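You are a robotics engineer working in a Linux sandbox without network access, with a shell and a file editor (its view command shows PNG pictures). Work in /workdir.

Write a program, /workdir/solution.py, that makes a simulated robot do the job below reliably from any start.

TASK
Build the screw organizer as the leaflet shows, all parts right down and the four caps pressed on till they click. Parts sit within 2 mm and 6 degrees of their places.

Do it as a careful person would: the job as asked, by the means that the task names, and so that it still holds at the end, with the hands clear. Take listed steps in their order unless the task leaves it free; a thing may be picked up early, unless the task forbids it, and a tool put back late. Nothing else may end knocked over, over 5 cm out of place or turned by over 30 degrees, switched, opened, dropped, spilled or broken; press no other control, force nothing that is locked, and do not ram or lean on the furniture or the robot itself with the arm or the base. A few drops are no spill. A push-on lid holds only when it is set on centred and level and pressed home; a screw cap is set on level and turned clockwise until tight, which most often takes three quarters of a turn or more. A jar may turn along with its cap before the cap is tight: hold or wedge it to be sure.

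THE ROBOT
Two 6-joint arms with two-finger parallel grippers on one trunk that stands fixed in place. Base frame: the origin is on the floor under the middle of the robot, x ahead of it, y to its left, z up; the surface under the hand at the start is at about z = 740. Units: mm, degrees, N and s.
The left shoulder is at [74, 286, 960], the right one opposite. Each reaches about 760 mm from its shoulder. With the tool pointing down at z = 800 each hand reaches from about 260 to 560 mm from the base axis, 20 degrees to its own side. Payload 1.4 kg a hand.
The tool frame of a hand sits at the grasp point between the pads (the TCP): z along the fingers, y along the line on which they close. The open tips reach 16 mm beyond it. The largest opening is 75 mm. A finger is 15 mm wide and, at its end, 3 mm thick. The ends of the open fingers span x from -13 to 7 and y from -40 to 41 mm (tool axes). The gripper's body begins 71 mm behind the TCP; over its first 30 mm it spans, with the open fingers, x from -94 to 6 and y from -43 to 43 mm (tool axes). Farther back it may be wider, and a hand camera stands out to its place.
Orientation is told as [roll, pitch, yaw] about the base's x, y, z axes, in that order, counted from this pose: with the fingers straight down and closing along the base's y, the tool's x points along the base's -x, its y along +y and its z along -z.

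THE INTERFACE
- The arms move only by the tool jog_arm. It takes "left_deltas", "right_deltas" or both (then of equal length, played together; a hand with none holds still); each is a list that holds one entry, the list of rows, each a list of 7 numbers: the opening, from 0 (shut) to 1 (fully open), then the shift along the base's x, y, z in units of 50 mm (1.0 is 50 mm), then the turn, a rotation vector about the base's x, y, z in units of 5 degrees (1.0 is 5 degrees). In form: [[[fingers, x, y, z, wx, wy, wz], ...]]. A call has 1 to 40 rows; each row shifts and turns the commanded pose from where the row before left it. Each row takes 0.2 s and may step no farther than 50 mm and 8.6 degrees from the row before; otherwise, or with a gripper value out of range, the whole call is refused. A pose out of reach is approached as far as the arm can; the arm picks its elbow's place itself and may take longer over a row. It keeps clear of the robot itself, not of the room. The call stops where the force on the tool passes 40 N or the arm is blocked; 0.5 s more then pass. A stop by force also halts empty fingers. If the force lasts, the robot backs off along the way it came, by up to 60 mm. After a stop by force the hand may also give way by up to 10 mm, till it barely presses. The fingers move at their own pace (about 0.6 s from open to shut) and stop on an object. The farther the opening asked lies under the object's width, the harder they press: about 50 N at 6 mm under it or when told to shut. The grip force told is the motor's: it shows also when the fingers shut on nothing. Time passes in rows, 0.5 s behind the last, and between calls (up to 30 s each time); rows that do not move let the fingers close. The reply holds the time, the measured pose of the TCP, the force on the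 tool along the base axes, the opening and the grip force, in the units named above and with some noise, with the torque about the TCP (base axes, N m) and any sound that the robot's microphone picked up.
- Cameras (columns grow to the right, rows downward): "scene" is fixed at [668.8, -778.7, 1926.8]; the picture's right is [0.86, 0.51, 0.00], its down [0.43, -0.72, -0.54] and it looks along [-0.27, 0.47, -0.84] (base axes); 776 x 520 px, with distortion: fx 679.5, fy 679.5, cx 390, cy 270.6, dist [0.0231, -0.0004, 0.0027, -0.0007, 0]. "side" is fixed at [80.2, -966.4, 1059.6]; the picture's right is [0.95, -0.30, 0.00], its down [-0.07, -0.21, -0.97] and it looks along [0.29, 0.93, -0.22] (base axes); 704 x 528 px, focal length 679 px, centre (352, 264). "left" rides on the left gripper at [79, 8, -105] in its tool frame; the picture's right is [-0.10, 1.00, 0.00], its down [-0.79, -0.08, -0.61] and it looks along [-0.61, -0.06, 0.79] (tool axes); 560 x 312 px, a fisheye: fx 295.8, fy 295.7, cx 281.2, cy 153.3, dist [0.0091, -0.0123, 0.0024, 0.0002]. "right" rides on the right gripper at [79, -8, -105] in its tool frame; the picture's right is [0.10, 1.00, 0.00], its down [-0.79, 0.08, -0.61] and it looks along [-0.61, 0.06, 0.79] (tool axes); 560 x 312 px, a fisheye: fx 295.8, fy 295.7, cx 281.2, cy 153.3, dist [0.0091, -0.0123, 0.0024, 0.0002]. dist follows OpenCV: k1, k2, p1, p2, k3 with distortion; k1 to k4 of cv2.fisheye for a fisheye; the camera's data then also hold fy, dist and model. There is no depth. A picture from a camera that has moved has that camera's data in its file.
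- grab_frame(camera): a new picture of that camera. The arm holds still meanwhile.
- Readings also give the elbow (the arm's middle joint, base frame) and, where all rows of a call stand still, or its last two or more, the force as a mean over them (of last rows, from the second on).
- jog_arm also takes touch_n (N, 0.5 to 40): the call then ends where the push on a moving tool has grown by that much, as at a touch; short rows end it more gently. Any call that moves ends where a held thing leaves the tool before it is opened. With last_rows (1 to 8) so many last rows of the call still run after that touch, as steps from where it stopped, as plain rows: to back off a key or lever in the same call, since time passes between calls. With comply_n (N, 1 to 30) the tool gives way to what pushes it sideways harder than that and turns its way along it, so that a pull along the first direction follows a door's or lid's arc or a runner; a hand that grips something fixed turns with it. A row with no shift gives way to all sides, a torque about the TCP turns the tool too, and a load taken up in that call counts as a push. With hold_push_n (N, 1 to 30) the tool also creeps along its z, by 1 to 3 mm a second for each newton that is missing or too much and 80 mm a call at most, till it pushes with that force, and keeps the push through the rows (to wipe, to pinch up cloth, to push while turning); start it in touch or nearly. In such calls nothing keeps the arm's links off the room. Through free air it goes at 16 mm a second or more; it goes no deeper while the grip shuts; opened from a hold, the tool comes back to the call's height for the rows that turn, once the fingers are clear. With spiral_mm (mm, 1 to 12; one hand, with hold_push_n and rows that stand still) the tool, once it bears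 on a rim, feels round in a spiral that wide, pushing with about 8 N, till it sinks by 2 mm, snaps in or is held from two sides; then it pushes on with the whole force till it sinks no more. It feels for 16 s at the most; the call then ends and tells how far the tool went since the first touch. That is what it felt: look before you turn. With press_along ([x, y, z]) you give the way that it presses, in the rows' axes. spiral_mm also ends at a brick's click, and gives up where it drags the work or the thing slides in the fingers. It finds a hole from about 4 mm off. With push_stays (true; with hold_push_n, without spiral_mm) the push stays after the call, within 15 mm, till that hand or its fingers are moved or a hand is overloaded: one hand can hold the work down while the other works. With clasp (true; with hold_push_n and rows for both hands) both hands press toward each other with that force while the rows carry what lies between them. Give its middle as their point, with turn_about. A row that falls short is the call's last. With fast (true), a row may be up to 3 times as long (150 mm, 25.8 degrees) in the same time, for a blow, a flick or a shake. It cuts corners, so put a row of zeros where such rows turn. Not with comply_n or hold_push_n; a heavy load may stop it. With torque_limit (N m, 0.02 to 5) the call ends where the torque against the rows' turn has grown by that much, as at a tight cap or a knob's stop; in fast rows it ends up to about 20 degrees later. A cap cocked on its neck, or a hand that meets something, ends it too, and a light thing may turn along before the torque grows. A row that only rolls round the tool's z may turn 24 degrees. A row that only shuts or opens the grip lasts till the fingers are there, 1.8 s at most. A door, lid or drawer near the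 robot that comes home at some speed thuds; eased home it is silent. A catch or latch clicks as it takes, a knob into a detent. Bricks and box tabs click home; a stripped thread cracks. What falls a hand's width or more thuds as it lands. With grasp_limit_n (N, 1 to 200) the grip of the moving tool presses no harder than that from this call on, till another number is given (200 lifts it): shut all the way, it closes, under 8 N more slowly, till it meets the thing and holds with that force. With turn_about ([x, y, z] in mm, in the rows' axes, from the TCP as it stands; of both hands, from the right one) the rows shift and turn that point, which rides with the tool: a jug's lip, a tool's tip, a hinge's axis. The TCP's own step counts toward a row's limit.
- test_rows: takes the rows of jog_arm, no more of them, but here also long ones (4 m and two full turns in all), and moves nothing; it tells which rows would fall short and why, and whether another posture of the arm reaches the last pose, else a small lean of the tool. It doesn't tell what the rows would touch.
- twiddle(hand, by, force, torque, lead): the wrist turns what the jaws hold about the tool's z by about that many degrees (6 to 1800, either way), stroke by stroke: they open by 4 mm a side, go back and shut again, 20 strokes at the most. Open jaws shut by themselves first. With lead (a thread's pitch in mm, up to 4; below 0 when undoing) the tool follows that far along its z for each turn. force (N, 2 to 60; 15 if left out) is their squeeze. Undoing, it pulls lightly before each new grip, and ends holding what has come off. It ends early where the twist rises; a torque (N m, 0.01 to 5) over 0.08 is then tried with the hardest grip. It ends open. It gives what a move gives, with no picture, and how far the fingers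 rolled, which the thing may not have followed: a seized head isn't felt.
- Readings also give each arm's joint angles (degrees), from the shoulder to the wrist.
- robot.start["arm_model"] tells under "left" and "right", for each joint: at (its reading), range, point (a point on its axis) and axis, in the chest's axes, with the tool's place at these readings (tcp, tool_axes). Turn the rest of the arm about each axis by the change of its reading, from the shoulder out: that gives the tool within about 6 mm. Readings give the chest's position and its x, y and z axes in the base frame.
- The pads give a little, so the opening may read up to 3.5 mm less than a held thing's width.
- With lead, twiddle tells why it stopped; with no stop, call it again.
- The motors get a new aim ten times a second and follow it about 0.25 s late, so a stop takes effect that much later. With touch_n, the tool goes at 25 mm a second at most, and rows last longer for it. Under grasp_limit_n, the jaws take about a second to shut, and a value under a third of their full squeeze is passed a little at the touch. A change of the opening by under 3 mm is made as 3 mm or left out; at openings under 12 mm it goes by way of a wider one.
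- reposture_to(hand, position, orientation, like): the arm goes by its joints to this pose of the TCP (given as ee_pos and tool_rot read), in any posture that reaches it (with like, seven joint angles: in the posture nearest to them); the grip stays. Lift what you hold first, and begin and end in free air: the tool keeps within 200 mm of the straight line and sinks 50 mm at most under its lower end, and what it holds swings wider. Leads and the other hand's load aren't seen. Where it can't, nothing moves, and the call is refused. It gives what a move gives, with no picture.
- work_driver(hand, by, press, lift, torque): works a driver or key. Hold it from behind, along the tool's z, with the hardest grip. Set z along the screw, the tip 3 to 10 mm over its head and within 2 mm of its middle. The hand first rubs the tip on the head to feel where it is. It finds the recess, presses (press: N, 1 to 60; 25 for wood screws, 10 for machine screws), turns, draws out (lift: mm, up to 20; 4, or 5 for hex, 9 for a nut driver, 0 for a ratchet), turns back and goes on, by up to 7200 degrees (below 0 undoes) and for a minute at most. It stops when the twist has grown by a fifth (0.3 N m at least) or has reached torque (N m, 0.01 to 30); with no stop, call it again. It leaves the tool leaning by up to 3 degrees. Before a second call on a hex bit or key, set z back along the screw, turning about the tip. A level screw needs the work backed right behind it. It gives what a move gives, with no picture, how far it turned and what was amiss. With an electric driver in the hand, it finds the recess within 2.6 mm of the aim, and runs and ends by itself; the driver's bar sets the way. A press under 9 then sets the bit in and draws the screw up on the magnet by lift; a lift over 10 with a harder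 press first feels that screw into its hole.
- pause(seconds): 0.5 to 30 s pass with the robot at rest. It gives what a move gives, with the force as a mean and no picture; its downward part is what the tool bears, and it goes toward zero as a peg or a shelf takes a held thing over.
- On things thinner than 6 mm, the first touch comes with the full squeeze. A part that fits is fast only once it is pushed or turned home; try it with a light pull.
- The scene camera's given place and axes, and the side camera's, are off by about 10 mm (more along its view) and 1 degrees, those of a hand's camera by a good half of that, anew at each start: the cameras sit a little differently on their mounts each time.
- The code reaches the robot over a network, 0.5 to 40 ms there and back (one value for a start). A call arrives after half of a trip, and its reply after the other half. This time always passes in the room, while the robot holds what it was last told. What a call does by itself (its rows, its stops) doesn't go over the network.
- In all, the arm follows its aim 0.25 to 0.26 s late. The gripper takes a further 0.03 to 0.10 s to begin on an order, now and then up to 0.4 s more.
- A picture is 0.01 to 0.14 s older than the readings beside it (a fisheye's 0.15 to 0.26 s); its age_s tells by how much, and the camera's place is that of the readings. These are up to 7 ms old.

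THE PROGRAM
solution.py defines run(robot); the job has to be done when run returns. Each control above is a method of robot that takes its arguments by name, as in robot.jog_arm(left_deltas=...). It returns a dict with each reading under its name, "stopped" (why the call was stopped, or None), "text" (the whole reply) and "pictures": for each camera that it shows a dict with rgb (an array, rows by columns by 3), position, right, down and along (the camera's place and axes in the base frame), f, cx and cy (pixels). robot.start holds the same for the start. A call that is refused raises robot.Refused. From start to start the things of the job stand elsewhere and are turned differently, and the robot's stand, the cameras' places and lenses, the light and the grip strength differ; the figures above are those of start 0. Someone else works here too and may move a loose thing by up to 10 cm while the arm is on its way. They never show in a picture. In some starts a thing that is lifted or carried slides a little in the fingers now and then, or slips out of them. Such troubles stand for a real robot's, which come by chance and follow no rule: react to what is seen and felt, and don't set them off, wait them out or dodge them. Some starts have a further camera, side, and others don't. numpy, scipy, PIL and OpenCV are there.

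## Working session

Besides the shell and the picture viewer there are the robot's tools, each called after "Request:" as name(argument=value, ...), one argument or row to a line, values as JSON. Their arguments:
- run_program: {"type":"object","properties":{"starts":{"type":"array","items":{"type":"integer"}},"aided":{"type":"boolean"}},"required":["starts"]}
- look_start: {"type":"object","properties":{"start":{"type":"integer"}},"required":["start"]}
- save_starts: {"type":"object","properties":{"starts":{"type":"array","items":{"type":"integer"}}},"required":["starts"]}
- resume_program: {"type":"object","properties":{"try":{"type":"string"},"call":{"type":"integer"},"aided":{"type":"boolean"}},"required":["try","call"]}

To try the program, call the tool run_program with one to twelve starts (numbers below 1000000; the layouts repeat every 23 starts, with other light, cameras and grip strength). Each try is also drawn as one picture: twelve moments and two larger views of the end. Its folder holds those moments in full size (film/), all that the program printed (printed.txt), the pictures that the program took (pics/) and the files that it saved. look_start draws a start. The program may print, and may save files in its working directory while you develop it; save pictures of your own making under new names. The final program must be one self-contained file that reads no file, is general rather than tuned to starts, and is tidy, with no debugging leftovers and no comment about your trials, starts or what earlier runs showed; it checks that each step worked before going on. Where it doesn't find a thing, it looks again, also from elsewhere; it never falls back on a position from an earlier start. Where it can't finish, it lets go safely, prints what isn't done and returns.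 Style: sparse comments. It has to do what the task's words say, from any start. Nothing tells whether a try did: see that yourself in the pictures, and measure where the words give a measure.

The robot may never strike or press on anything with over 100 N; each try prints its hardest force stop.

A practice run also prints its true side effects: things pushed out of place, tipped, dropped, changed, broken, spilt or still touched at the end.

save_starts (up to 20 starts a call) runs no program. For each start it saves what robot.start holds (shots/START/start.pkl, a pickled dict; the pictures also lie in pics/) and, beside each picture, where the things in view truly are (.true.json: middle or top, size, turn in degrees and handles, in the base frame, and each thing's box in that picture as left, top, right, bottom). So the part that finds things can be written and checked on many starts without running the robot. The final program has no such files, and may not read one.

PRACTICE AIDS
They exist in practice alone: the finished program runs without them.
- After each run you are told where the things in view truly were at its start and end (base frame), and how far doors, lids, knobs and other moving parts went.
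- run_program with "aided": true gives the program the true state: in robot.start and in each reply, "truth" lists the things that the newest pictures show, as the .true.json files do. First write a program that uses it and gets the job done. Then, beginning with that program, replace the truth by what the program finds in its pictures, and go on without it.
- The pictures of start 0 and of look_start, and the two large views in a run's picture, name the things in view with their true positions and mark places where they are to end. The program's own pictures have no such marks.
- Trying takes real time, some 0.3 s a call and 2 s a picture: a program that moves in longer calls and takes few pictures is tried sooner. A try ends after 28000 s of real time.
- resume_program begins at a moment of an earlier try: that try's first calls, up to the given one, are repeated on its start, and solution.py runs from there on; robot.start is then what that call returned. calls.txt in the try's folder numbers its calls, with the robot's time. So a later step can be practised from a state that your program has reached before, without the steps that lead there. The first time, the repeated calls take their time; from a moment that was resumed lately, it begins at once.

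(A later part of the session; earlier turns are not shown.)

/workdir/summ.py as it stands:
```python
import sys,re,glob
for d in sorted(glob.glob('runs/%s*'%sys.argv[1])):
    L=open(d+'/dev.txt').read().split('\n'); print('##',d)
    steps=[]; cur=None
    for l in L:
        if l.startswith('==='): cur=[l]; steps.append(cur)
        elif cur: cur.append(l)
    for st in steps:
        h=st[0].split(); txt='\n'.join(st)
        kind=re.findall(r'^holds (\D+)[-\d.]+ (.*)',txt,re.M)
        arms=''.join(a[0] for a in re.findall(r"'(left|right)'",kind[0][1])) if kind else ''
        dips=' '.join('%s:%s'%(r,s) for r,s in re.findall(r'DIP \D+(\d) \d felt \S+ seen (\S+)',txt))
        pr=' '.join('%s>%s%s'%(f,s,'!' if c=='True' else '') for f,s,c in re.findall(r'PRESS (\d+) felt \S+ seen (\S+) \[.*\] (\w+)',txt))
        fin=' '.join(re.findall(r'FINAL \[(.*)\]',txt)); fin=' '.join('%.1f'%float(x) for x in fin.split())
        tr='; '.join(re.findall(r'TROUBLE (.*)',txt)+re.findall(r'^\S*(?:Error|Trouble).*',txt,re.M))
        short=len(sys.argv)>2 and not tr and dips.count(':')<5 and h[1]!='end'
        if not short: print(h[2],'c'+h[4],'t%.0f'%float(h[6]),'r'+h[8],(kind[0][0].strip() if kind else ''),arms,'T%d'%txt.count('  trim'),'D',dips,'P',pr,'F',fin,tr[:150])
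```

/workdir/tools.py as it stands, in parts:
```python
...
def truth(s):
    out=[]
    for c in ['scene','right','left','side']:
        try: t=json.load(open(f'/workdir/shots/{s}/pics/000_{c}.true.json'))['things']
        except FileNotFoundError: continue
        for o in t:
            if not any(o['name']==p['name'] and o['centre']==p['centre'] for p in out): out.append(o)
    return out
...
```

```bash
cd /workdir && for f in t41_*.txt t41a.txt t41b.txt; do echo "== $f $(stat -c %y $f | cut -c1-16)"; cut -c1-200 $f; done; cat env.py; cat st.py
```

```text
== t41_0.txt 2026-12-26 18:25
0  | l1 r1 l1 r1 | r1 r0 | r1 r1 | r2 l1 | r1 l1 | r2 r3 r2 r2 113s
4  | lr10 l2 l2 l0 | r2H HAUL43 | r1 r1 | r2 r1 | l2 l1 | l1 l1 | r2 l3 r3 r2 142s
8  | l1 r2 l1 l1 | r1 r1 | r2 r1 | l1 l1 | l1 l1 | r2 l2 r4 r2 107s
12  | r4H | l3 l1 l1 l2 | r3H HAUL43 | r1 r1 | r1 r2 | l2 l1 | l1 l1 | l3 r3 r2 r4 116s
== t41_1.txt 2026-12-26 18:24
1  | l2 l2 l0 l1 | lr10H HAUL43 | r1 r1 | r2 r1 | l2 l1 | l1 l1 | r3 l3 r4 r2 122s
5  | l2 r1 l1 l0 HAUL43 | r1 r1 | r2 r1 | l2 l1 | l1 l1 | r3 l4 r3 r2 106s
9  | l1 l1 l1 l1 | r1 r1 | r1 r1 | l1 l0 | l1 l1 | r3 r2 r2 r2 123s
13  | l1 r1 l1 l1 | r1 r1 | r1 r1 | l2 l1 | l1 l2 | rl11 r3 r2 r2 105s
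== t41_2.txt 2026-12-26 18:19
2  | lr10 l1 l1 l1 | r1 r1 | r2 r1 | l1 l1 | l1 l1 | r2 l2 r4 r2 129s
== t41_3.txt 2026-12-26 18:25
3  | l1 r2 r1 rl12 | r1 r1 | r1 r1 | l5 l1 | r2 l1 | r2 r4 r2 r2 145s
7  | rlr21H | lrl22 r2 lr13 r1 HAUL43 | r6/6 r1 | r1 r1 | lr16/6 r5/2 | r1 r2 | r4 r3 r2 r2 332s
== t41_a.txt 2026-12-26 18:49
17  | l1 lr10 l1 lr13 | r1 r1 | r1 r1 | l1 l1 | l1 l2 | r2 rl11 r2 r2 140s
22  | lr18/8 lrl18 r0 l1 | r3H HAUL43 | r1 r5/6 | r1 r1 | lr12 l8/6 | r2 l2 | r4 r3 r2 r2 663s
10  | r3H | r5 r1 r4 r1 | r4H HAUL43 | r6/6 r1 | r1 r1 | lr16/6 r5/2 | r1 r2 | r3 r4 r2 r2 82s
19  | l2 l1 l2 lr17b19 | lr10H HAUL43 | r1 r1 | r1 r2 | l2 l1 | l1 l1 | r3 l3 r3 r2 223s
6  | l1 lr9 lr9 lr9 | r1 r1 | r1 r1 | l5 l1 | r2 l1 | r2 r3 r5 r1 272s
== t41_b.txt 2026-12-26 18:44
15  | l2 lr21/16 | rl15H | l2 l0 | r2H HAUL43 | r1 r1 | r1 r2 | l2 l1 | l1 l1 | l3 r3 r2 r4 80s
20  | rlr20H | r3 r2 r1 r0 | r2H HAUL43 | r1 r5/6 | r1 r1 | lr16/6 r5/2 | r1 r2 | r3 r2 r2 r2 80s
16  | l2 l1 lr14 l1 | r1H HAUL43 | r1 r1 | r1 r2 | l2 l1 | l1 l1 | r3 l3 r4 r2 449s
18  | l4 l2 l1 r2 | r1H HAUL43 | r1 r1 | r1 r2 | l2 l1 | l1 l1 | r3 l3 r4 r2 145s
11  | r4H | l1 r1 l1 l1 | r1 r1 | r1 r1 | l2 l1 | l1 l2 | r2 l3 r2 r2 104s
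14  | l1 l1 l1 l1 | r1 r1 | r1 r1 | l1 l1 | l1 l1 | r2 l3 r2 r2 71s
21  | l1 r1 l2 l2 | r1 r1 | r1 r1 | r5/2 l1 | r1 l1 | r4 r2 r1 r3 145s
== t41a.txt 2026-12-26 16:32
22  | lrl18 r0 l1 lr14 | r2 r11/9 | r1 r1 | lr30/9 lr9 | r3 l3 | r5 r3 r2 r2 103s
7  | rlr20H | lrl20 r2 lr13 r1 | r13/9 r2 | r1 r2 | lr36/11 lr9 | r1 r2 | r4 r4 r2 r2 149s
10  | r2H | r3 r1 r3 r0 | r2 r12/9 | r1 r2 | lr22 lr23/11 | r1 r2 | r4 r3 r2 r2 60s
20  | rlr20H | r3 r2 r0 r1 | r13/9 r2 | r1 r2 | lr36/11 lr9 | r1 r2 | r2 r3 r2 r2 61s
== t41b.txt 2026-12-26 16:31
19  | l2 l1 l1 lr13 | r2 r4 | r2 r2 | l5 l4 | l1 l2 | r4 rl10 r4 r2 59s
16  | l2 l1 lr14 l1 | r2 r4 | r2 r2 | l5 l4 | l1 l2 | r4 l2 r4 r2 60s
15  | l3 l1 l2 rl22/8 | r2 r4 | r2 r2 | l5 l4 | l2 l1 | r4 l2 rl15 r2 89s
17  | l1 lr12 l1 lr13 | r1 r1 | r1 r1 | l1 l1 | l1 l2 | r2 rl10 r2 r2 87s
import os; os.environ['OMP_NUM_THREADS']='1'; os.environ['OPENBLAS_NUM_THREADS']='1'
import time,glob,sys
from tools import *
for f in sorted(glob.glob('/workdir/src/*.py')): exec(compile(open(f).read(),f,'exec'))
np.set_printoptions(precision=2,suppress=True,linewidth=170)
def kitc(s):
    t=truth(s); w=[o['centre'] for o in t if 'wall' in o['name'] or 'divider' in o['name']]
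    C={0:(395,-120),9:(395,30),14:(395,30),17:(395,-20),2:(445,30),8:(445,30),3:(445,-70),6:(445,-70),11:(445,-20),13:(445,-20),21:(445,-120),7:(545,-220),10:(545,-220),20:(545,-220),22:(545,-120)}
    return np.array(C.get(s%23,(495,30)),float)
def kitT(s): return pose([*kitc(s),740])
def overlay(v,B,k=2,others=[],im=None):
    if im is None: im=cv2.resize(np.clip(v.smooth*1.3,0,255).astype(np.uint8),None,fx=k,fy=k,interpolation=cv2.INTER_CUBIC)
    o=Outline(v,B,others,v.eye,2,1.5)
    t,w=o.match(np.zeros(6),0.8)
    for u,ww in zip(o.pixels,w):
        cv2.circle(im,tuple(np.round(((u+.5)*k-.5)*16).astype(int)),8,(0,255,0) if ww>.5 else (255,0,255),-1,cv2.LINE_AA,4)
    return im
def rp(f):
    p=json.load(open(f[:-4]+'.json')); p['rgb']=cv2.imread(f)[...,::-1].copy(); return p
class Fake:
    Refused=RuntimeError
    def __init__(s,start): s.start=start
class Replay:
    Refused=RuntimeError
    def __init__(s,folder,check=True):
        s.start,s.calls=load_calls(folder); s.n=0; s.t=0
    def __getattr__(s,name):
        def call(**kw):
            n,k,r=s.calls[s.n]; s.n+=1
            assert n==name,(n,name,s.n)
            if isinstance(r,Exception): raise r
            r=dict(r); s.t=r.get('time_s',s.t)
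            if r.get('pictures'): r['pictures']={k:{**p,'rgb':cv2.imdecode(p['rgb'],1)} for k,p in r['pictures'].items()}
            return r
        return call
VERB=[True]
def note(*a):
    if VERB[0]: print(*a)
SOLIDS={k.name:k.solid for k in ORDER}; SOLIDS.update({'F%d'%s:FINGER_SEEN[s] for s in SIGNS}); SOLIDS['P']=PALM; SOLIDS.update({'L%d'%i:s for i,s in enumerate(LINKS)})
KINDS={k.name:k for k in ORDER}
class Rec:
    def __init__(s,folder):
        folder='/workdir/runs/'+folder; s.start,s.calls=load_calls(folder); s.fits=pickle.load(open(folder+'/fits.pkl','rb'))
    def view(s,d):
        p=s.calls[d['call']][2]['pictures'][d['name']]; v=View({**p,'rgb':cv2.imdecode(p['rgb'],1)})
        v.T=d['T']; v.cast=d['cast']; v.robot=[Body(SOLIDS[n],T) for n,T in d['robot']]; return v
    def get(s,f): return [s.view(d) for d in f['views']], KIT+[Body(SOLIDS[n],T) for n,T in f['others']]
    def show(s,f,T=None,k=2,crop=None):
        views,others=s.get(f); ims=[]
        for v in views:
            b=Body(SOLIDS[f['kind']],f['fit'] if T is None else T); im=overlay(v,[b],k,others)
            if crop:
                c=v.project(b.T[:3,3][None])[0]; x,y=np.clip(c-np.array(crop)/2,0,v.size-crop).astype(int); im=im[y*k:(y+crop[1])*k,x*k:(x+crop[0])*k]
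            ims.append(im)
        return ims
from env import *
def state(name,n):
    st=pickle.load(open('/workdir/runs/%s/state%d.pkl'%(name,n),'rb')); b=Builder(Fake(st['start']))
    G=dict(globals()); exec(open('/workdir/dev/full.py').read(),G); G['load_state'](b,st); return b
```

```bash
cd /workdir && for s in 116 122 125 130 134 135 137; do echo "## $s"; grep -E "haul|drag|KIT SLID|^kit" runs/021_start$s/dev.txt | awk '/haul grip/{f=1} f' | head -24 | cut -c1-200; done
```

```text
## 116
  haul grip 1.7489686175480033 left [ 0.    0.   40.09] [ 0.   -0.34 -0.94] [-29.85  60.54  58.41  50.56  18.87  60.86]
kit [ 0.07  0.1  -0.    0.    0.    0.02] q 0.80 n 1284
  haul grip 1.74866165407714 left [ 0.    0.   40.09] [ 0.   -0.34 -0.94] [-29.85  60.35  58.48  50.77  19.12  60.56]
  haul [-0.18  0.56 -0.07 -0.17 -0.1   0.28] 37.5
  drag [-43.   0.   0.   0.   0.   0.] [ -5.85   3.23 -17.55] [0.76 0.31 4.75] 37.5
  drag [-42.01  -0.35   0.59   0.58   0.84  -0.16] [-14.63   4.18 -17.82] [ 7.4 -2.8  5.9] 37.5
  drag [-41.64  -0.51   0.35   1.03   1.56  -0.27] [-24.27   4.45 -17.61] [10.9 -3.   5.7] 37.5
  drag [-40.81  -0.99   0.41   0.97   1.46  -0.27] [-32.99   4.44 -16.79] [12.7 -1.8  3.4] 37.5
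  drag [-39.44  -0.95   0.12   0.52   1.45  -0.41] [-41.37   4.89 -16.09] [8.6 0.4 3. ] 37.5
  drag [-38.47  -1.06  -0.47   0.37   1.74  -0.44] [-50.77   5.43 -15.74] [14.6 -2.   2.8] 37.5
  drag [-37.77  -0.57  -0.8    0.09   1.98  -0.3 ] [-60.03   6.36 -14.89] [13.7 -0.9  3.3] 37.5
  drag [-37.28  -0.35  -1.     0.08   2.    -0.33] [-69.5    7.1  -13.69] [14.7 -1.7  1.2] 37.5
  drag [-36.34  -0.44  -1.51   0.02   2.15  -0.27] [-78.53   7.65 -12.52] [17.7 -1.9 -0.1] 37.5
  drag [-36.21  -0.22  -1.53   0.02   2.15  -0.24] [-87.87   8.34 -10.6 ] [18.3 -1.3 -0.7] 37.5
  drag [-35.63  -0.24  -1.3   -0.     2.11  -0.21] [-97.31   9.31  -8.19] [20.3 -3.3 -1.3] 37.5
  drag [-35.09  -0.25  -1.8    0.12   2.31  -0.18] [-106.37   10.12   -6.18] [21.1 -1.3 -2.2] 37.5
  drag [-34.84  -0.09  -1.81   0.11   2.3   -0.15] [-115.37   10.89   -3.16] [19.2 -0.4 -2. ] 37.5
  drag [-34.45   0.03  -2.14   0.1    2.29  -0.12] [-124.12   11.69   -0.15] [20.2 -0.4 -4.2] 37.5
kit [-1.45 -0.27  0.   -0.   -0.   -0.11] q 0.77 n 1106
KIT SLID
kit [ 0.81  0.29 -0.    0.   -0.    0.13] q 0.63 n 1390
kit [ 0.69  0.28  0.    0.   -0.    0.11] q 0.60 n 1394
kit [ 0.79  0.3  -0.    0.   -0.    0.13] q 0.63 n 1393
kit [ 0.76  0.35 -0.    0.   -0.    0.12] q 0.64 n 1352
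## 122
  haul grip 0.7242729719710598 right [ 0.  0. 39.] [ 0.  0. -1.] [ 4.22 60.66 59.42 61.43 -0.26 92.97]
  haul [-1.54 -0.29  3.58  0.25 -0.05 -0.14] 0.0
  drag [-43.   0.   0.   0.   0.   0.] [ -3.    -0.78 -19.89] [ 2.13 -0.11  4.86] 0.0
kit [-0.04  0.    0.    0.    0.    0.02] q 0.82 n 926
kit [-0.04  0.01  0.    0.    0.    0.01] q 0.82 n 926
  haul grip 0.7261369415694262 right [ 0.  0. 39.] [ 0.  0. -1.] [ 4.1  60.62 59.35 61.39 -0.22 93.05]
  haul [ 1.24  0.44  3.72  0.11 -0.08  0.03] 0.0
  drag [-43.   0.   0.   0.   0.   0.] [ -6.76  -0.79 -20.84] [-0.47 -0.52  5.93] 0.0
kit [-0.11  0.03  0.   -0.    0.    0.02] q 0.82 n 939
kit [-0.12  0.07  0.   -0.    0.    0.02] q 0.82 n 939
  haul grip 0.7259547394408681 right [ 0.  0. 39.] [ 0.  0. -1.] [ 4.1  60.61 59.36 61.41 -0.28 93.03]
  haul [ 0.76  0.3  -0.09  0.01  0.04 -0.02] 37.8
  drag [-43.   0.   0.   0.   0.   0.] [ -5.95   0.12 -16.63] [4.72 0.01 6.54] 37.8
  drag [-41.3    0.14   0.19  -0.12   1.53   0.2 ] [-15.44  -0.23 -16.9 ] [10.2 -0.1  7. ] 37.8
  drag [-39.73   0.26  -0.09  -0.16   2.08   0.2 ] [-24.29   0.01 -16.47] [12.2  0.8  5.2] 37.8
  drag [-38.74   0.34  -0.2   -0.16   2.05   0.24] [-33.56  -0.05 -15.55] [12.8  0.2  4.9] 37.8
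  drag [-38.3    0.37  -0.13  -0.16   2.04   0.24] [-43.31  -0.1  -14.13] [10.5 -0.2  2.7] 37.8
  drag [-37.25   0.31  -0.35  -0.19   2.35   0.34] [-52.51  -0.39 -12.66] [11.5 -0.7  2.5] 37.8
  drag [-37.17  -0.08  -0.33  -0.19   2.34   0.31] [-62.1   -0.71 -10.29] [ 9.5 -0.3  0.5] 37.8
  drag [-36.47  -0.03  -0.41  -0.17   2.17   0.31] [-71.61  -0.65  -7.68] [ 4.7 -1.4 -1.4] 37.8
  drag [-36.36  -0.02  -0.58  -0.17   2.17   0.31] [-81.12  -0.99  -5.02] [ 9.8 -0.5 -1.1] 37.8
  drag [-36.05  -0.19  -0.57  -0.17   2.1    0.29] [-90.71  -1.44  -1.76] [ 9.3 -0.4 -3. ] 37.8
  drag [-35.64  -0.32  -0.64  -0.16   2.01   0.27] [-99.91  -1.76   1.54] [14.9 -0.3 -3.7] 37.8
  drag [-35.07  -0.35  -0.68  -0.05   1.9    0.23] [-108.94   -2.13    5.01] [13.3 -0.7 -4.2] 37.8
## 125
  haul grip 0.7035398790622307 right [ 0.  0. 39.] [ 0.  0. -1.] [ 5.16 59.59 61.3  59.38  2.12 93.96]
kit [ 0.01 -0.1  -0.   -0.    0.   -0.  ] q 0.82 n 823
  haul grip 0.7095032979633416 right [ 0.  0. 39.] [ 0.  0. -1.] [ 5.21 59.7  61.21 59.42  2.15 94.  ]
  haul [-0.03  0.67 -0.73 -0.01 -0.07 -0.  ] 37.6
  drag [-43.   0.   0.   0.   0.   0.] [ -6.14  -1.32 -15.7 ] [-0.43 -0.27  4.78] 37.6
  drag [-41.69   0.11   0.28  -0.09   1.04   0.03] [-15.71  -1.37 -16.  ] [11.1  0.5  6. ] 37.6
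  drag [-39.8    0.28  -0.35  -0.2    2.35   0.16] [-24.37  -1.66 -16.22] [7.6 0.3 4.5] 37.6
  drag [-39.62   0.3   -0.36  -0.2    2.31   0.16] [-33.99  -2.23 -15.36] [12.4  1.2  5.1] 37.6
  drag [-39.05   0.35  -0.32  -0.19   2.17   0.21] [-43.78  -2.52 -14.11] [9.7 0.2 3.3] 37.6
  drag [-38.85   0.36  -0.31  -0.18   2.12   0.21] [-53.7   -2.65 -12.35] [8.  0.6 2.6] 37.6
  drag [-38.35   0.41  -0.47  -0.18   2.02   0.21] [-63.29  -3.09 -10.74] [11.7 -0.2 -0.3] 37.6
  drag [-37.98   0.44  -0.65  -0.17   1.96   0.21] [-73.04  -3.36  -8.83] [15.8 -0.4  0.4] 37.6
  drag [-36.89   0.53  -0.81  -0.16   1.86   0.21] [-82.43  -3.56  -6.75] [18.4  0.3  0.3] 37.6
  drag [-36.3    0.58  -1.4   -0.2    2.3    0.21] [-91.88  -3.77  -4.88] [16.1 -0.7 -2.9] 37.6
  drag [-36.24   0.58  -1.43  -0.2    2.29   0.21] [-101.18   -4.09   -1.68] [15.4 -0.6 -4.1] 37.6
  drag [-35.71   0.38  -1.7   -0.19   2.21   0.18] [-110.23   -4.81    1.59] [18.7 -1.  -3.7] 37.6
  drag [-34.93   0.41  -1.58  -0.18   2.08   0.18] [-118.98   -5.11    5.42] [20.1 -0.4 -4. ] 37.6
  drag [-32.92   0.31  -0.44  -0.15   1.74   0.15] [-126.43   -5.34   10.41] [23.4  0.5 -4.4] 37.6
  drag [-21.76   0.65  -0.97   0.23  -0.6    0.68] [-124.45   -5.01   13.57] [18.4  0.9 -3.4] 37.8
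  drag [-4.79  1.63 -0.6   0.4  -1.8   1.02] [-118.55   -4.15   12.74] [20.8  0.2 -4.1] 37.6
  drag [-4.08  1.43 -2.71  0.28 -0.23  1.01] [-121.48   -3.84    7.27] [21.9  1.4 -2.8] 37.6
  drag [-3.64  1.47 -3.62  0.22  0.34  1.01] [-123.31   -3.27    4.93] [21.7  1.  -3.1] 37.6
  drag [-3.45  1.3  -3.61  0.21  0.41  0.99] [-124.76   -2.85    4.13] [21.9  1.3 -2.2] 37.6
  drag [-3.34  1.29 -3.55  0.22  0.4   0.98] [-126.08   -2.29    3.57] [20.   0.6 -2.2] 37.6
## 130
  haul grip 1.7353181971950462 left [ 0.    0.   40.09] [ 0.   -0.34 -0.94] [-30.55  60.08  58.9   49.91  18.05  60.21]
kit [-0.09  0.04 -0.    0.    0.    0.01] q 0.82 n 748
  haul grip 1.706513053065394 left [ 0.  30.  39.8] [ 0.   -0.17 -0.98] [-30.6   61.75  55.26  57.33   9.36  61.46]
  haul [-0.92  2.11 -0.16  0.23  0.    0.07] 37.7
  drag [-38.78   0.     0.     0.     0.     0.  ] [  1.01  -0.49 -10.  ] [-10.87   5.62   1.3 ] 37.7
  drag [-38.28   0.56   0.4    0.2    0.39  -0.05] [ -7.84   0.9  -10.29] [10.6 -4.3  4.8] 37.7
  drag [-37.28   0.62  -0.13   0.83   1.62  -0.22] [-17.18   1.41 -10.68] [10.9 -3.4  5.8] 37.7
  drag [-35.68   0.6   -0.13   0.45   1.91  -0.19] [-25.67   1.91 -10.41] [11.1 -2.1  2.4] 37.7
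  drag [-34.76   0.78  -0.51   0.48   2.1   -0.1 ] [-34.84   2.67 -10.24] [ 9.5 -1.9  1.4] 37.7
  drag [-34.46   1.21  -0.63   0.48   2.11  -0.04] [-44.38   3.68  -9.51] [12.3 -1.2  2.3] 37.7
  drag [-33.68   1.26  -0.92   0.45   2.07   0.01] [-53.79   4.78  -8.64] [15.9 -3.3  1.9] 37.7
  drag [-33.24   1.44  -1.04   0.32   2.05   0.05] [-63.04   5.77  -6.97] [ 5.   4.8 -2.7] 37.7
  drag [-32.96   1.72  -1.04   0.3    2.04   0.1 ] [-72.54   7.07  -5.56] [10.8  1.2 -0.8] 37.7
  drag [-32.55   1.85  -0.94   0.27   1.98   0.14] [-81.86   8.46  -3.58] [13.4 -0.1 -0.7] 37.7
  drag [-32.11   1.83  -0.93   0.22   1.9    0.16] [-91.22   9.86  -1.53] [15.1  0.8 -2.8] 37.7
  drag [-31.47   1.98  -0.94   0.19   1.86   0.22] [-100.53   11.32    0.67] [13.6  2.1 -2.9] 37.7
  drag [-30.49   2.17  -1.8    0.32   2.16   0.31] [-109.39   13.08    2.23] [23.7 -2.3 -2.3] 37.7
  drag [-29.96   2.15  -1.81   0.33   2.18   0.34] [-118.31   14.48    5.19] [16.6  0.8 -5. ] 37.7
  drag [-29.47   2.42  -2.02   0.3    2.12   0.37] [-126.8    16.07    8.21] [18.7  1.7 -3.4] 37.7
kit [-26.73   0.09  -0.    -0.    -0.     1.41] q 0.70 n 735
KIT SLID
kit [ 0.35  0.17 -0.   -0.   -0.   -0.05] q 0.68 n 835
kit [ 0.18  0.12  0.   -0.   -0.   -0.03] q 0.66 n 962
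kit [ 0.56  0.23  0.    0.    0.   -0.02] q 0.74 n 805
## 134
  haul grip 1.2530989929312555 left [ 0.  15.  39.8] [ 0.   -0.17 -0.98] [-32.7   61.27  56.1   54.78   8.01  55.47]
kit [ 0.05 -0.    0.    0.   -0.   -0.01] q 0.76 n 1063
  haul grip 1.2868929468952617 left [ 0.  15.  39.8] [ 0.   -0.17 -0.98] [-32.6   61.45  55.6   55.26   8.21  55.43]
  haul [-0.18 -0.55 -0.17 -0.14 -0.31  0.03] 37.7
  drag [-31.34   0.     0.     0.     0.     0.  ] [ -3.09   5.08 -16.76] [-5.87  3.53  3.73] 37.7
  drag [-29.95   0.4    0.67   0.38   0.55  -0.16] [-12.29   5.86 -17.  ] [ 9.2 -5.   7. ] 37.7
  drag [-28.93   0.18   0.17   1.13   1.78  -0.3 ] [-21.5    6.1  -17.32] [11.  -4.7  5.9] 37.7
  drag [-27.32   0.32   0.13   0.6    1.91  -0.27] [-29.54   6.49 -16.86] [ 5.3 -1.   3.9] 37.7
  drag [-26.14   0.86   0.13   0.38   1.86  -0.28] [-38.2    7.54 -15.98] [3.4 1.9 1.9] 37.7
  drag [-25.69   1.38  -0.07   0.36   1.82  -0.24] [-47.96   9.08 -15.48] [11.9 -1.3  2.3] 37.7
  drag [-25.24   1.68  -0.29   0.35   1.81  -0.18] [-57.38  10.51 -14.63] [15.  -2.7  3.3] 37.7
  drag [-24.19   1.79  -0.74   0.35   2.05  -0.08] [-66.39  12.08 -13.91] [12.4 -0.9  1.4] 37.7
  drag [-23.68   1.96  -0.94   0.35   2.05  -0.03] [-75.72  13.68 -12.64] [14.8 -1.3  0.5] 37.7
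  drag [-23.36   1.94  -1.05   0.39   2.11  -0.01] [-85.08  15.32 -11.06] [18.4 -3.7  1.3] 37.7
  drag [-22.97   2.25  -1.05   0.38   2.1    0.04] [-94.26  17.1   -9.02] [18.4 -2.3 -0.9] 37.7
  drag [-22.26   2.22  -1.36   0.37   2.08   0.09] [-103.14   19.02   -6.99] [13.9  1.2 -2.6] 37.7
  drag [-22.07   2.61  -1.46   0.38   2.09   0.14] [-112.2    21.07   -4.72] [19.9 -1.5 -2. ] 37.7
  drag [-21.79   2.72  -1.6    0.36   2.07   0.17] [-121.06   23.07   -1.98] [19.6 -1.2 -3.3] 37.7
  drag [-21.32   2.76  -1.72   0.35   2.04   0.2 ] [-129.79   25.23    0.86] [21.8 -2.5 -2.9] 37.7
  drag [-19.6    2.32  -1.67   0.24   1.86   0.21] [-137.11   26.73    4.06] [23.8 -2.6 -2.4] 37.7
  drag [-13.04   1.99  -0.43  -0.05   0.99   0.31] [-139.53   28.36    8.37] [23.4 -2.6 -3.2] 37.7
kit [-23.71   1.06  -0.    -0.    -0.     0.18] q 0.76 n 926
KIT SLID
kit [ 0.1   0.07  0.   -0.    0.    0.01] q 0.62 n 1162
## 135
  haul grip 1.09493169663666 right [ 0.  0. 39.] [ 0.  0. -1.] [ 4.39 63.45 54.19 65.8   0.57 93.07]
kit [ 0.11 -0.04  0.   -0.   -0.    0.  ] q 0.79 n 1077
  haul grip 1.055886804390315 right [ 0.  0. 39.] [ 0.  0. -1.] [ 4.26 63.27 54.59 65.52  0.54 92.95]
  haul [ 0.13 -0.59 -1.06  0.04 -0.11 -0.02] 37.6
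  drag [-43.   0.   0.   0.   0.   0.] [ -6.44  -2.42 -16.07] [-4.05  0.57  4.  ] 37.6
  drag [-40.98   0.47   0.46  -0.23   0.74   0.09] [-15.15  -1.92 -15.95] [11.   0.5  7.5] 37.6
  drag [-39.15   0.15  -0.06  -0.5    2.27   0.08] [-23.84  -2.3  -15.37] [10.4  0.4  5.3] 37.8
  drag [-38.73   0.18  -0.04  -0.5    2.19   0.08] [-33.03  -2.54 -13.9 ] [10.1  0.3  3. ] 37.6
  drag [-37.68   0.27  -0.28  -0.49   2.07   0.17] [-42.11  -3.81 -12.3 ] [14.   0.9  3.7] 37.8
  drag [-37.47   0.28  -0.42  -0.49   2.05   0.2 ] [-51.65  -4.14 -10.41] [14.1  0.4  1.9] 37.8
  drag [-36.44   0.5   -0.37  -0.44   1.98   0.21] [-60.96  -4.14  -8.03] [16.6  0.1  1.1] 37.6
  drag [-35.95   0.55  -0.84  -0.45   2.19   0.21] [-70.42  -4.33  -5.91] [16.   0.4  0.2] 37.6
  drag [-35.85   1.    -0.83  -0.2    2.2    0.23] [-79.81  -4.56  -2.91] [16.6 -0.1 -0.3] 37.6
  drag [-35.42   0.59  -0.7   -0.06   2.13   0.2 ] [-89.12  -4.97   0.44] [16.3  0.2 -0.9] 37.6
  drag [-34.64   0.88  -1.13   0.05   2.17   0.19] [-97.97  -4.73   3.7 ] [18.4 -0.4 -2.3] 37.6
  drag [-34.61   0.73  -1.1    0.15   2.18   0.17] [-106.9    -4.72    7.52] [18.1 -0.4 -3.7] 37.6
  drag [-33.2    0.47  -0.59   0.17   1.98   0.14] [-114.55   -5.15   12.08] [22.5  0.6 -4.7] 37.6
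  drag [-30.91   0.08  -0.17   0.19   1.66   0.17] [-121.37   -5.15   16.64] [23.2  0.7 -5. ] 37.6
  drag [-24.97   0.61  -0.76   0.38   0.98   0.6 ] [-124.74   -4.52   19.72] [23.   1.2 -3.6] 37.6
  drag [-11.31   1.6   -0.05   0.58  -1.21   0.92] [-120.38   -3.54   22.04] [23.   1.4 -4.7] 37.6
  drag [-3.67  2.24 -0.76  0.54 -0.74  1.1 ] [-120.     -2.3    19.16] [23.8  1.5 -4.3] 37.6
kit [-28.7   -2.02   0.    -0.    -0.    -1.31] q 0.78 n 904
KIT SLID
kit [ 0.12  0.17  0.   -0.   -0.    0.01] q 0.77 n 919
## 137
  haul grip 1.1994636466842228 right [ -0. -15.  39.] [ 0.  0. -1.] [ 14.12  61.86  57.27  59.73  -0.31 105.59]
kit [-0.03 -0.19 -0.   -0.   -0.    0.01] q 0.74 n 955
  haul grip 1.2090389439844842 right [ -0. -15.  39.] [ 0.  0. -1.] [ 14.04  61.8   57.4   59.6   -0.26 105.63]
  haul [-0.09  0.12 -0.4   0.17  0.08 -0.12] 37.8
  drag [-43.   0.   0.   0.   0.   0.] [ -1.09   0.69 -14.44] [-10.01  -3.5    3.32] 37.8
  drag [-42.29   0.05   0.5   -0.15   0.82   0.24] [-10.83   0.55 -14.72] [9.8 1.  5.6] 37.8
  drag [-41.05   0.22  -0.14  -0.46   2.05   0.42] [-20.06   0.42 -15.32] [11.8  1.5  6. ] 37.8
  drag [-39.85  -0.01  -0.02  -0.42   1.88   0.39] [-28.71   0.07 -14.85] [ 6.  -1.9  3.3] 37.8
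  drag [-38.42   0.38  -0.47  -0.26   2.01   0.51] [-37.96  -0.02 -14.76] [10.7  0.1  2.8] 37.8
  drag [-38.36   0.07  -0.53  -0.26   2.01   0.49] [-47.78  -0.62 -14.04] [12.5  0.3  1.5] 37.8
  drag [-37.76  -0.5   -0.81  -0.18   1.96   0.39] [-57.28  -1.58 -13.09] [13.5 -0.2  0.6] 37.8
  drag [-36.84  -0.59  -1.15   0.03   2.06   0.38] [-66.93  -2.38 -12.16] [17.   0.8  0.4] 37.8
  drag [-36.52  -0.51  -1.15   0.03   2.07   0.38] [-76.68  -2.85 -10.57] [17.5  0.8 -1. ] 37.8
  drag [-35.61  -0.59  -1.82   0.05   2.37   0.31] [-85.76  -3.52  -9.33] [14.6 -0.4 -2. ] 37.8
  drag [-35.57  -0.71  -1.82   0.05   2.37   0.29] [-95.06  -4.12  -6.68] [ 9.9 -1.8 -2.6] 37.8
  drag [-35.16  -0.72  -1.79   0.07   2.28   0.28] [-104.39   -4.73   -3.92] [14.7 -1.  -3.9] 37.8
kit [-0.85  0.07  0.    0.   -0.    0.07] q 0.71 n 1017
kit [-0.9   0.09  0.    0.   -0.    0.07] q 0.71 n 1017
  haul grip 1.1931165209544823 right [ -0. -15.  39.] [ 0.  0. -1.] [ 13.96  61.73  57.24  59.77  -0.08 105.73]
  haul [ 0.05  0.8  -0.72  0.11  0.09  0.25] 37.8
  drag [-43.   0.   0.   0.   0.   0.] [ -8.33   0.74 -17.48] [-3.09 -0.93  4.56] 37.8
  drag [-41.07  -0.59   0.05  -0.63   0.98   0.24] [-17.77   0.26 -18.5 ] [10.   1.6  7.2] 37.8
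  drag [-39.53  -0.17  -0.29  -0.84   1.81   0.41] [-26.58   0.06 -18.66] [12.1  1.2  6.2] 37.8
  drag [-38.66   0.05  -0.24  -0.88   1.98   0.44] [-35.83  -0.52 -18.12] [11.1  0.5  4.5] 37.8
```

```bash
cd /workdir && for r in 017 018 019 020; do ls -d runs/${r}_* | sed 's/.*start//' | awk -v r=$r '{printf "%s:%s(L%d) ", r, $1, $1%23}'; echo; done; for r in 018 019 020; do python summ.py $r | cut -c1-230 | awk '/^##/{split($2,a,"start"); L=a[2]%23; f=(L==7||L==10||L==20||L==22)} f'; done
```

```text
017:0(L0) 017:1(L1) 017:2(L2) 017:3(L3) 017:4(L4) 017:5(L5) 017:6(L6) 017:8(L8) 
018:0(L0) 018:1(L1) 018:3(L3) 018:4(L4) 
019:102(L10) 019:104(L12) 019:107(L15) 019:109(L17) 019:111(L19) 019:112(L20) 019:114(L22) 019:92(L0) 019:93(L1) 019:94(L2) 019:98(L6) 019:99(L7) 
020:114(L22) 020:93(L1) 020:99(L7) 
## runs/019_start102
0 c25 t44 r316 corner post r T23 D 0:3.4 P 4>0.4 F -0.1 -0.0 -0.1 0.1 -0.0 -0.5 
1 c85 t138 r576 corner post r T8 D 0:1.9 0:4.9 P 4>0.2 F 0.1 0.6 -0.0 -0.4 -0.0 -1.0 
2 c131 t195 r881 corner post r T12 D 0:2.1 0:6.1 P 4>-0.4 F 0.4 -0.1 -0.1 0.0 -0.1 -0.0 
3 c178 t246 r1107 corner post r T22 D 0:1.2 0:5.9 P 4>0.1 F 0.1 -0.0 0.1 -0.2 0.1 -1.0 
4 c242 t316 r1347 long divider r T7 D 0:4.0 P 4>-0.3 F -0.7 0.4 -0.0 0.0 -0.2 0.1 
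5 c279 t362 r1489 long divider r T4 D  P  F  the right hand has met something
5 c295 t392 r1551 long divider r T7 D  P  F  the right hand has met something
5 c314 t426 r1612 long divider r T0 D  P  F  the right hand has met something
5 c324 t449 r1665 long divider r T0 D  P  F  the right hand has met something
5 c334 t479 r1719 long divider r T45 D 0:0.8 0:1.2 0:2.2 0:4.4 P 4>-0.4 F 0.0 -0.0 -0.2 0.0 -0.2 -0.1 
6 c436 t590 r2037 cross divider r T28 D 0:2.2 1:2.6 P 4>-0.2 F -0.3 0.6 -0.2 -0.3 -0.2 0.0 
7 c508 t671 r2303 cross divider r T5 D 0:3.4 1:3.1 P 4>-0.7 F -0.3 1.3 -0.1 -0.3 -0.1 -0.0 
8 c554 t718 r2463 long wall lr T0 D  P  F  the long wall has shifted
8 c559 t744 r2524 long wall lr T194 D 0:7.5 1:-0.6 1:0.0 1:0.6 1:1.4 1:-1.0 1:0.2 1:-4.1 1:-3.4 1:-3.7 1:-3.4 1:-3.9 1:-0.7 P  F  the long wall does not go in
6 c903 t1080 r3923 long wall r T106 D 0:3.4 1:-1.3 1:-1.0 1:-1.3 1:-1.0 1:8.3 P  F  the long wall jams between the posts
6 c1098 t1263 r4757 long wall rl T0 D  P  F  
6 c1101 t1286 r4803   T0 D  P  F  
## runs/019_start112
0 c26 t47 r302 cap rlr T3 D  P  F  no way to a place where the hands can meet
0 c41 t101 r384 cap rlr T5 D 0:3.5 P 4>-0.3 F  
0 c93 t182 r695 corner post r T14 D 0:1.9 0:4.9 P 4>-0.1 F 0.4 0.2 -0.0 -0.0 0.2 -0.2 
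1 c142 t246 r988 corner post r T31 D 0:1.9 0:5.1 P 4>0.1 F 0.4 0.0 -0.1 0.1 0.2 -0.3 
2 c214 t320 r1230 corner post r T30 D 0:5.3 P 4>0.2 F -0.1 0.0 0.0 -0.1 -0.4 -0.1 
3 c282 t393 r1491 corner post r T10 D 0:3.9 P 4>0.2 F -0.0 0.1 -0.1 -0.3 -0.3 -0.4 
4 c327 t437 r1653 long divider r T16 D 0:3.6 P 4>-0.4 F -0.2 1.1 -0.2 -0.1 0.1 -0.2 
5 c376 t506 r1858 long divider r T4 D  P  F  a part does not come off its place
5 c401 t550 r1958 long divider r T1 D  P  F  a part does not come off its place
5 c423 t591 r2060 long divider r T0 D  P  F  the long divider has shifted
5 c428 t604 r2089 long divider r T0 D  P  F  the long divider has slid in the hand
5 c446 t637 r2173 long divider - r T30 D 0:3.1 P 4>-0.3 F -0.0 -0.1 -0.2 -0.0 1.1 0.1 
6 c505 t687 r2338 cross divider r T30 D 0:3.5 1:3.3 P 4>0.2 F 0.5 0.3 -0.2 -0.4 -0.2 1.1 
7 c579 t765 r2603 cross divider r T28 D 0:3.9 1:2.8 P 4>0.4 F -0.0 0.3 0.0 -0.3 0.2 1.3 
8 c648 t837 r2800   T0 D  P  F  no grasp takes the long wall to its place
8 c650 t837 r2819 long wall lr T4 D  P  F  the right arm was held up
8 c679 t916 r3000 long wall - r T0 D  P  F  the right arm was held up
8 c683 t921 r3030 long wall - r T0 D  P  F  the right arm was held up
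8 c687 t926 r3060 long wall - r T0 D  P  F  the right arm was held up
8 c691 t932 r3090 long wall - r T0 D  P  F  the right arm was held up
8 c695 t937 r3115 long wall - r T0 D  P  F  the right arm was held up
8 c699 t942 r3140 long wall - r T0 D  P  F  the long wall has slid in the hand
8 c707 t955 r3176 long wall - r T0 D 0:3.1 1:4.5 P 4>-0.2 F -1.2 1.2 -0.3 -0.1 1.6 -0.1 
9 c740 t989 r3310   T0 D  P  F  no grasp takes the long wall to its place
9 c742 t989 r3318   T0 D  P  F  no grasp takes the long wall to its place
9 c744 t989 r3328   T0 D  P  F  no grasp takes the long wall to its place
9 c746 t989 r3340   T0 D  P  F  no grasp takes the long wall to its place
9 c748 t989 r3349   T0 D  P  F  no grasp takes the long wall to its place
9 c750 t989 r3359   T0 D  P  F  no grasp takes the long wall to its place
9 c752 t989 r3369   T0 D  P  F  no grasp takes the long wall to its place
9 c754 t989 r3379   T0 D  P  F  no grasp takes the long wall to its place
9 c756 t989 r3390   T0 D  P  F  no grasp takes the long wall to its place
9 c758 t989 r3399   T0 D  P  F  no grasp takes the long wall to its place
9 c761 t1027 r3419   T0 D  P  F  
## runs/019_start114
0 c27 t75 r358 corner post r T24 D 0:2.5 P 4>0.2 F 0.4 -0.0 -0.2 0.1 0.1 -0.1 
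1 c88 t177 r884 corner post lrl T12 D 0:1.8 0:3.8 P 4>0.0 F 0.2 -0.3 -0.1 0.1 0.1 1.1 
2 c164 t325 r1455 corner post l T2 D 0:1.2 0:5.1 P 4>-0.1 F 0.4 -0.5 -0.1 -0.2 0.1 0.0 
3 c199 t376 r1651 corner post lr T0 D  P  F  the corner post is not where it was
3 c208 t399 r1708 corner post lr T8 D  P  F  the left hand has met something
3 c229 t447 r1800 corner post lr T1 D  P  F  the left hand has met something
3 c246 t499 r1898 corner post lr T0 D  P  F  the corner post is not where it was
3 c257 t538 r1972 corner post lr T4 D  P  F  the left hand has met something
3 c272 t576 r2033 corner post lr T0 D  P  F  the left hand has met something
3 c283 t612 r2096 corner post lr T2 D  P  F  the left hand has met something
3 c299 t663 r2193 corner post lr T22 D 0:1.6 0:7.0 P 4>0.0 F 0.2 -0.1 -0.2 -0.1 -0.2 -0.1 
4 c374 t766 r2499 long divider r T64 D 0:-1.4 0:-1.3 P  F  the long divider has slid in the hand
4 c485 t868 r2770 long divider - r T48 D 0:-0.5 0:-0.4 0:0.1 0:0.2 0:2.2 P 4>-0.6 F -0.0 -0.0 -0.1 -0.1 0.1 -0.0 
5 c587 t949 r3063 long divider r T0 D  P  F  the long divider has shifted
5 c591 t955 r3086   T0 D  P  F  no grasp takes the long divider to its place
5 c593 t955 r3098   T0 D  P  F  no grasp takes the long divider to its place
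5 c595 t955 r3107   T0 D  P  F  no grasp takes the long divider to its place
5 c597 t955 r3118   T0 D  P  F  no grasp takes the long divider to its place
5 c599 t955 r3128   T0 D  P  F  no grasp takes the long divider to its place
5 c601 t955 r3137   T0 D  P  F  no grasp takes the long divider to its place
5 c603 t955 r3146   T0 D  P  F  no grasp takes the long divider to its place
5 c605 t955 r3155   T0 D  P  F  no grasp takes the long divider to its place
5 c607 t955 r3164   T0 D  P  F  no grasp takes the long divider to its place
5 c610 t989 r3178   T0 D  P  F  
## runs/019_start99
0 c26 t43 r258 cap rlr T31 D 0:4.1 P 4>-0.7 F  
0 c115 t191 r614 corner post r T31 D 0:6.6 P 4>0.1 F -0.1 0.1 -0.1 -0.2 -0.1 -0.2 
1 c184 t296 r1107 corner post lrl T1 D  P  F  the corner post is not where it was
1 c198 t362 r1277 corner post r T11 D 0:4.3 P 4>-0.2 F 0.2 -0.2 -0.3 -0.2 -0.1 -0.5 
2 c242 t444 r1546 corner post lr T4 D 0:2.0 0:4.4 P 4>-0.1 F 0.3 0.2 0.1 -0.3 0.2 0.2 
3 c292 t534 r1819 corner post lrlr T0 D  P  F  no way to a place where the hands can meet
3 c304 t564 r1901 corner post lrlr T34 D 0:1.5 0:5.4 P 4>-0.1 F 0.3 0.6 -0.3 -0.5 0.1 0.0 
4 c406 t715 r2341 long divider r T8 D 0:4.2 P 4>-0.4 F 0.1 0.2 -0.0 -0.3 0.0 0.1 
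5 c451 t775 r2512 long divider r T29 D 0:0.7 0:0.6 0:0.5 0:4.0 P 4>-0.7 F 0.1 0.6 -0.3 -0.1 1.2 0.0 
6 c534 t853 r2753 cross divider r T14 D 0:4.7 1:4.0 P 4>0.2 F -0.2 0.8 -0.0 -0.3 0.3 -0.5 
7 c588 t918 r2940 cross divider r T31 D 0:4.5 1:2.7 P 4>0.2 F -0.1 0.7 -0.2 -0.3 0.1 0.2 
8 c671 t1000 r3239 long wall lr T41 D 0:2.6 P  F  the long wall has slid in the hand
8 c764 t1146 r3642 long wall r T36 D 0:-2.6 0:6.2 P  F  the long wall has slid in the hand
8 c833 t1220 r3944 long wall r T57 D 0:10.0 1:2.5 P  F  the long wall jams between the posts
6 c942 t1325 r4296 long wall r T46 D 0:0.9 0:6.9 1:-0.5 1:-1.1 1:2.5 P  F  the long wall jams between the posts
6 c1050 t1431 r4652 long wall r T18 D 0:2.6 P  F  
6 c1089 t1472 r4800   T0 D  P  F  
## runs/020_start114
## runs/020_start99
```

```bash
cd /workdir && for s in 117 118 119 122 125 127 137; do echo "## $s"; grep -B1 -E "KIT SLID" runs/021_start$s/dev.txt | grep -v -E "KIT SLID|^--" | cut -c1-200; done; grep -n -B25 "TROUBLE the kit is not" runs/021_start125/dev.txt | cut -c1-200;  grep -n -B14 "TROUBLE the kit is not" runs/021_start122/dev.txt | cut -c1-200; python -c "
from tools import *
for o in truth(7): print(o['name'],o['centre'],o.get('size'),o.get('tilt'))"
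```

```text
## 117
## 118
## 119
kit [-30.14   0.79  -0.     0.    -0.    -0.04] q 0.74 n 455
## 122
kit [-26.64  -0.84   0.     0.    -0.    -0.15] q 0.64 n 906
kit [-11.98  -3.36  -0.     0.    -0.    -1.64] q 0.74 n 847
kit [-10.82   2.76  -0.    -0.     0.     1.44] q 0.79 n 1052
## 125
kit [-30.03  -0.73   0.    -0.    -0.    -1.07] q 0.72 n 793
kit [-10.88  -3.22   0.     0.    -0.    -1.24] q 0.73 n 649
kit [-4.73  0.99  0.    0.   -0.    0.58] q 0.75 n 751
## 127
kit [-26.89  -0.53  -0.     0.     0.     1.1 ] q 0.77 n 812
## 137
kit [-10.28  -0.61   0.     0.    -0.    -0.09] q 0.71 n 991
630-    line right [ 0.65 -0.49  1.23]
631-    cam right [-0.15  1.16 -0.45  0.08 -0.    0.02] q 0.72 n 567
632-  sight [ 2.44 -1.43  1.39  1.9  -5.59  0.27] q 0.78 n 208
633-TEXT right ['stops so far: 1']
634-    line right [1.49 0.59 1.54]
635-TEXT right ['stops so far: 1']
636-   trim [ 1.49  0.59  1.54 -0.13 -0.42  0.11] [-0.   -0.   -0.    0.43 -0.    0.11]
637-TEXT right ['stops so far: 1']
638-   trim [ 0.82  0.66  1.31 -0.08 -0.27  0.05] [-0.   -0.   -0.    0.26 -0.    0.06]
639-TEXT right ['stops so far: 1']
640-  closed 5.5 6.0 [ 0.21  0.    1.25  0.   -0.05  0.  ]
641-TEXT right ['stops so far: 1']
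642-    line right [ 2.1  -1.71 11.14]
643-    cam LOST right q 0.23 n 591
644-  regrip [-0.89 -0.04 -0.89 -0.03  0.34 -0.36] q 0.62 n 142 grip [-0.68 -0.04  0.37 -0.03  0.29 -0.36]
645-holds long divider -4.6 [('right', [38.0, -0.0, 26.0], [-0.38, 0.0, -0.93])]
646-TEXT left ['stops so far: 1']
647-    travel left [-0.3   0.09 -0.53  0.23 -0.17 -0.29] [ 0.07 -0.07  0.08 -0.06 -0.   -0.04] [ 0.07  0.13  0.1  -0.16  0.11  0.14]
648-TEXT right ['stops so far: 1']
649-    travel right [ 0.07  0.09  0.63 -0.46  0.27  0.24] [ 0.03 -0.05 -0.15 -0.03 -0.1  -0.06] [ 0.05  0.04  0.17 -0.11  0.18 -0.14]
650-  watcher [0.52 0.58 0.62 0.64] 40 own 1.43
651-TEXT left ['stops so far: 1']
652-    travel left [ 0.07  0.16 -0.83  0.67  0.21  0.1 ] [ 0.06 -0.08  0.14 -0.12 -0.02 -0.05] [ 0.07  0.12  0.05 -0.11  0.1   0.15]
653-    cam LOST right q 0.17 n 478
654-    cam LOST left q 0.45 n 491
655:TROUBLE the kit is not where it was
684-TEXT right ['stops so far: 1']
685-    line right [-3.39  2.8  -5.74]
686-    cam LOST right q 0.19 n 523
687-  regrip [-3.33 -0.51 -0.24  0.17 -0.44  0.09] q 0.61 n 120 grip [-2.69 -0.51  0.37  0.17 -0.4   0.09]
688-holds long divider -4.6 [('right', [49.0, -0.0, 27.0], [-0.39, 0.0, -0.92])]
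689-TEXT left ['stops so far: 1']
690-    travel left [ 0.99 -0.08  1.07 -1.09  0.9   1.23] [-0.08 -0.04 -0.25  0.09 -0.1  -0.05] [ 0.05  0.05  0.17  0.01  0.02 -0.01]
691-TEXT right ['stops so far: 1']
692-    travel right [ 0.09 -0.04  0.11 -0.11  0.3   0.12] [ 0.    0.04 -0.11  0.02 -0.14  0.03] [ 0.08 -0.06 -0.03  0.13  0.2   0.13]
693-  watcher [0.5  0.55 0.6  0.64] 40 own 1.36
694-TEXT left ['stops so far: 1']
695-    travel left [0.24 0.65 0.11 1.01 0.34 0.95] [-0.1  -0.1  -0.26  0.03 -0.13 -0.11] [0.07 0.   0.16 0.06 0.05 0.04]
696-    cam LOST right q 0.14 n 504
697-    cam LOST left q 0.31 n 401
698:TROUBLE the kit is not where it was
--
1052-TEXT left ['stops so far: 1']
1053-TEXT left ['stops so far: 1']
1054-TEXT left ['stops so far: 1']
1055-    line left [-1.23  2.39 -3.61]
1056-    cam LOST right q 0.00 n 0
1057-  regrip [-0.13 -0.1   0.01 -0.14 -0.26 -0.3 ] q 0.68 n 42 grip [-0.8  -0.1  -0.73 -0.14 -0.41 -0.3 ]
1058-holds long wall -1.6 [('right', [-11.0, 0.0, -26.0], [-0.27, 0.0, 0.96])]
1059-TEXT right ['stops so far: 1']
1060-    travel right [-0.33  0.7  -0.62  0.31  0.14  0.  ] [ 0.04 -0.02  0.04 -0.13 -0.11  0.04] [ 0.06 -0.15 -0.06  0.19  0.14  0.1 ]
1061-  watcher [1.07 1.23] 16 own 2.42
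1062-TEXT left ['stops so far: 1']
1063-    travel left [ 0.11  0.15  1.16 -2.8   0.1  -0.86] [-0.34 -0.17 -0.56  0.31 -0.22 -0.16] [ 0.02  0.11  0.18  0.12  0.04 -0.07]
1064-    cam LOST right q 0.25 n 651
1065-    cam LOST left q 0.29 n 866
1066:TROUBLE the kit is not where it was
corner post [411.0, -270.0, 775.0] [24.0, 24.0, 70.0] 0
corner post [376.0, -317.0, 775.0] [24.0, 24.0, 70.0] 0
corner post [718.0, 123.0, 775.0] [24.0, 24.0, 70.0] 0
corner post [678.0, 43.0, 775.0] [24.0, 24.0, 70.0] 0
long wall [632.0, 90.0, 778.0] [187.0, 6.0, 57.0] 0
long wall [574.0, 90.0, 778.0] [187.0, 6.0, 57.0] 0
short wall [516.0, 90.0, 778.0] [127.0, 6.0, 57.0] 0
short wall [458.0, 90.0, 778.0] [127.0, 6.0, 57.0] 0
long divider [574.0, -530.0, 777.0] [191.0, 6.0, 56.0] 0
cross divider [458.0, -530.0, 775.0] [131.0, 6.0, 52.0] 0
long divider [632.0, -530.0, 777.0] [191.0, 6.0, 56.0] 0
cross divider [516.0, -530.0, 775.0] [131.0, 6.0, 52.0] 0
post cap [458.0, -388.0, 762.0] [30.0, 30.0, 22.0] 0
post cap [516.0, -388.0, 762.0] [30.0, 30.0, 22.0] 0
post cap [574.0, -388.0, 762.0] [30.0, 30.0, 22.0] 0
post cap [670.0, -321.0, 751.0] [30.0, 30.0, 22.0] 34
```

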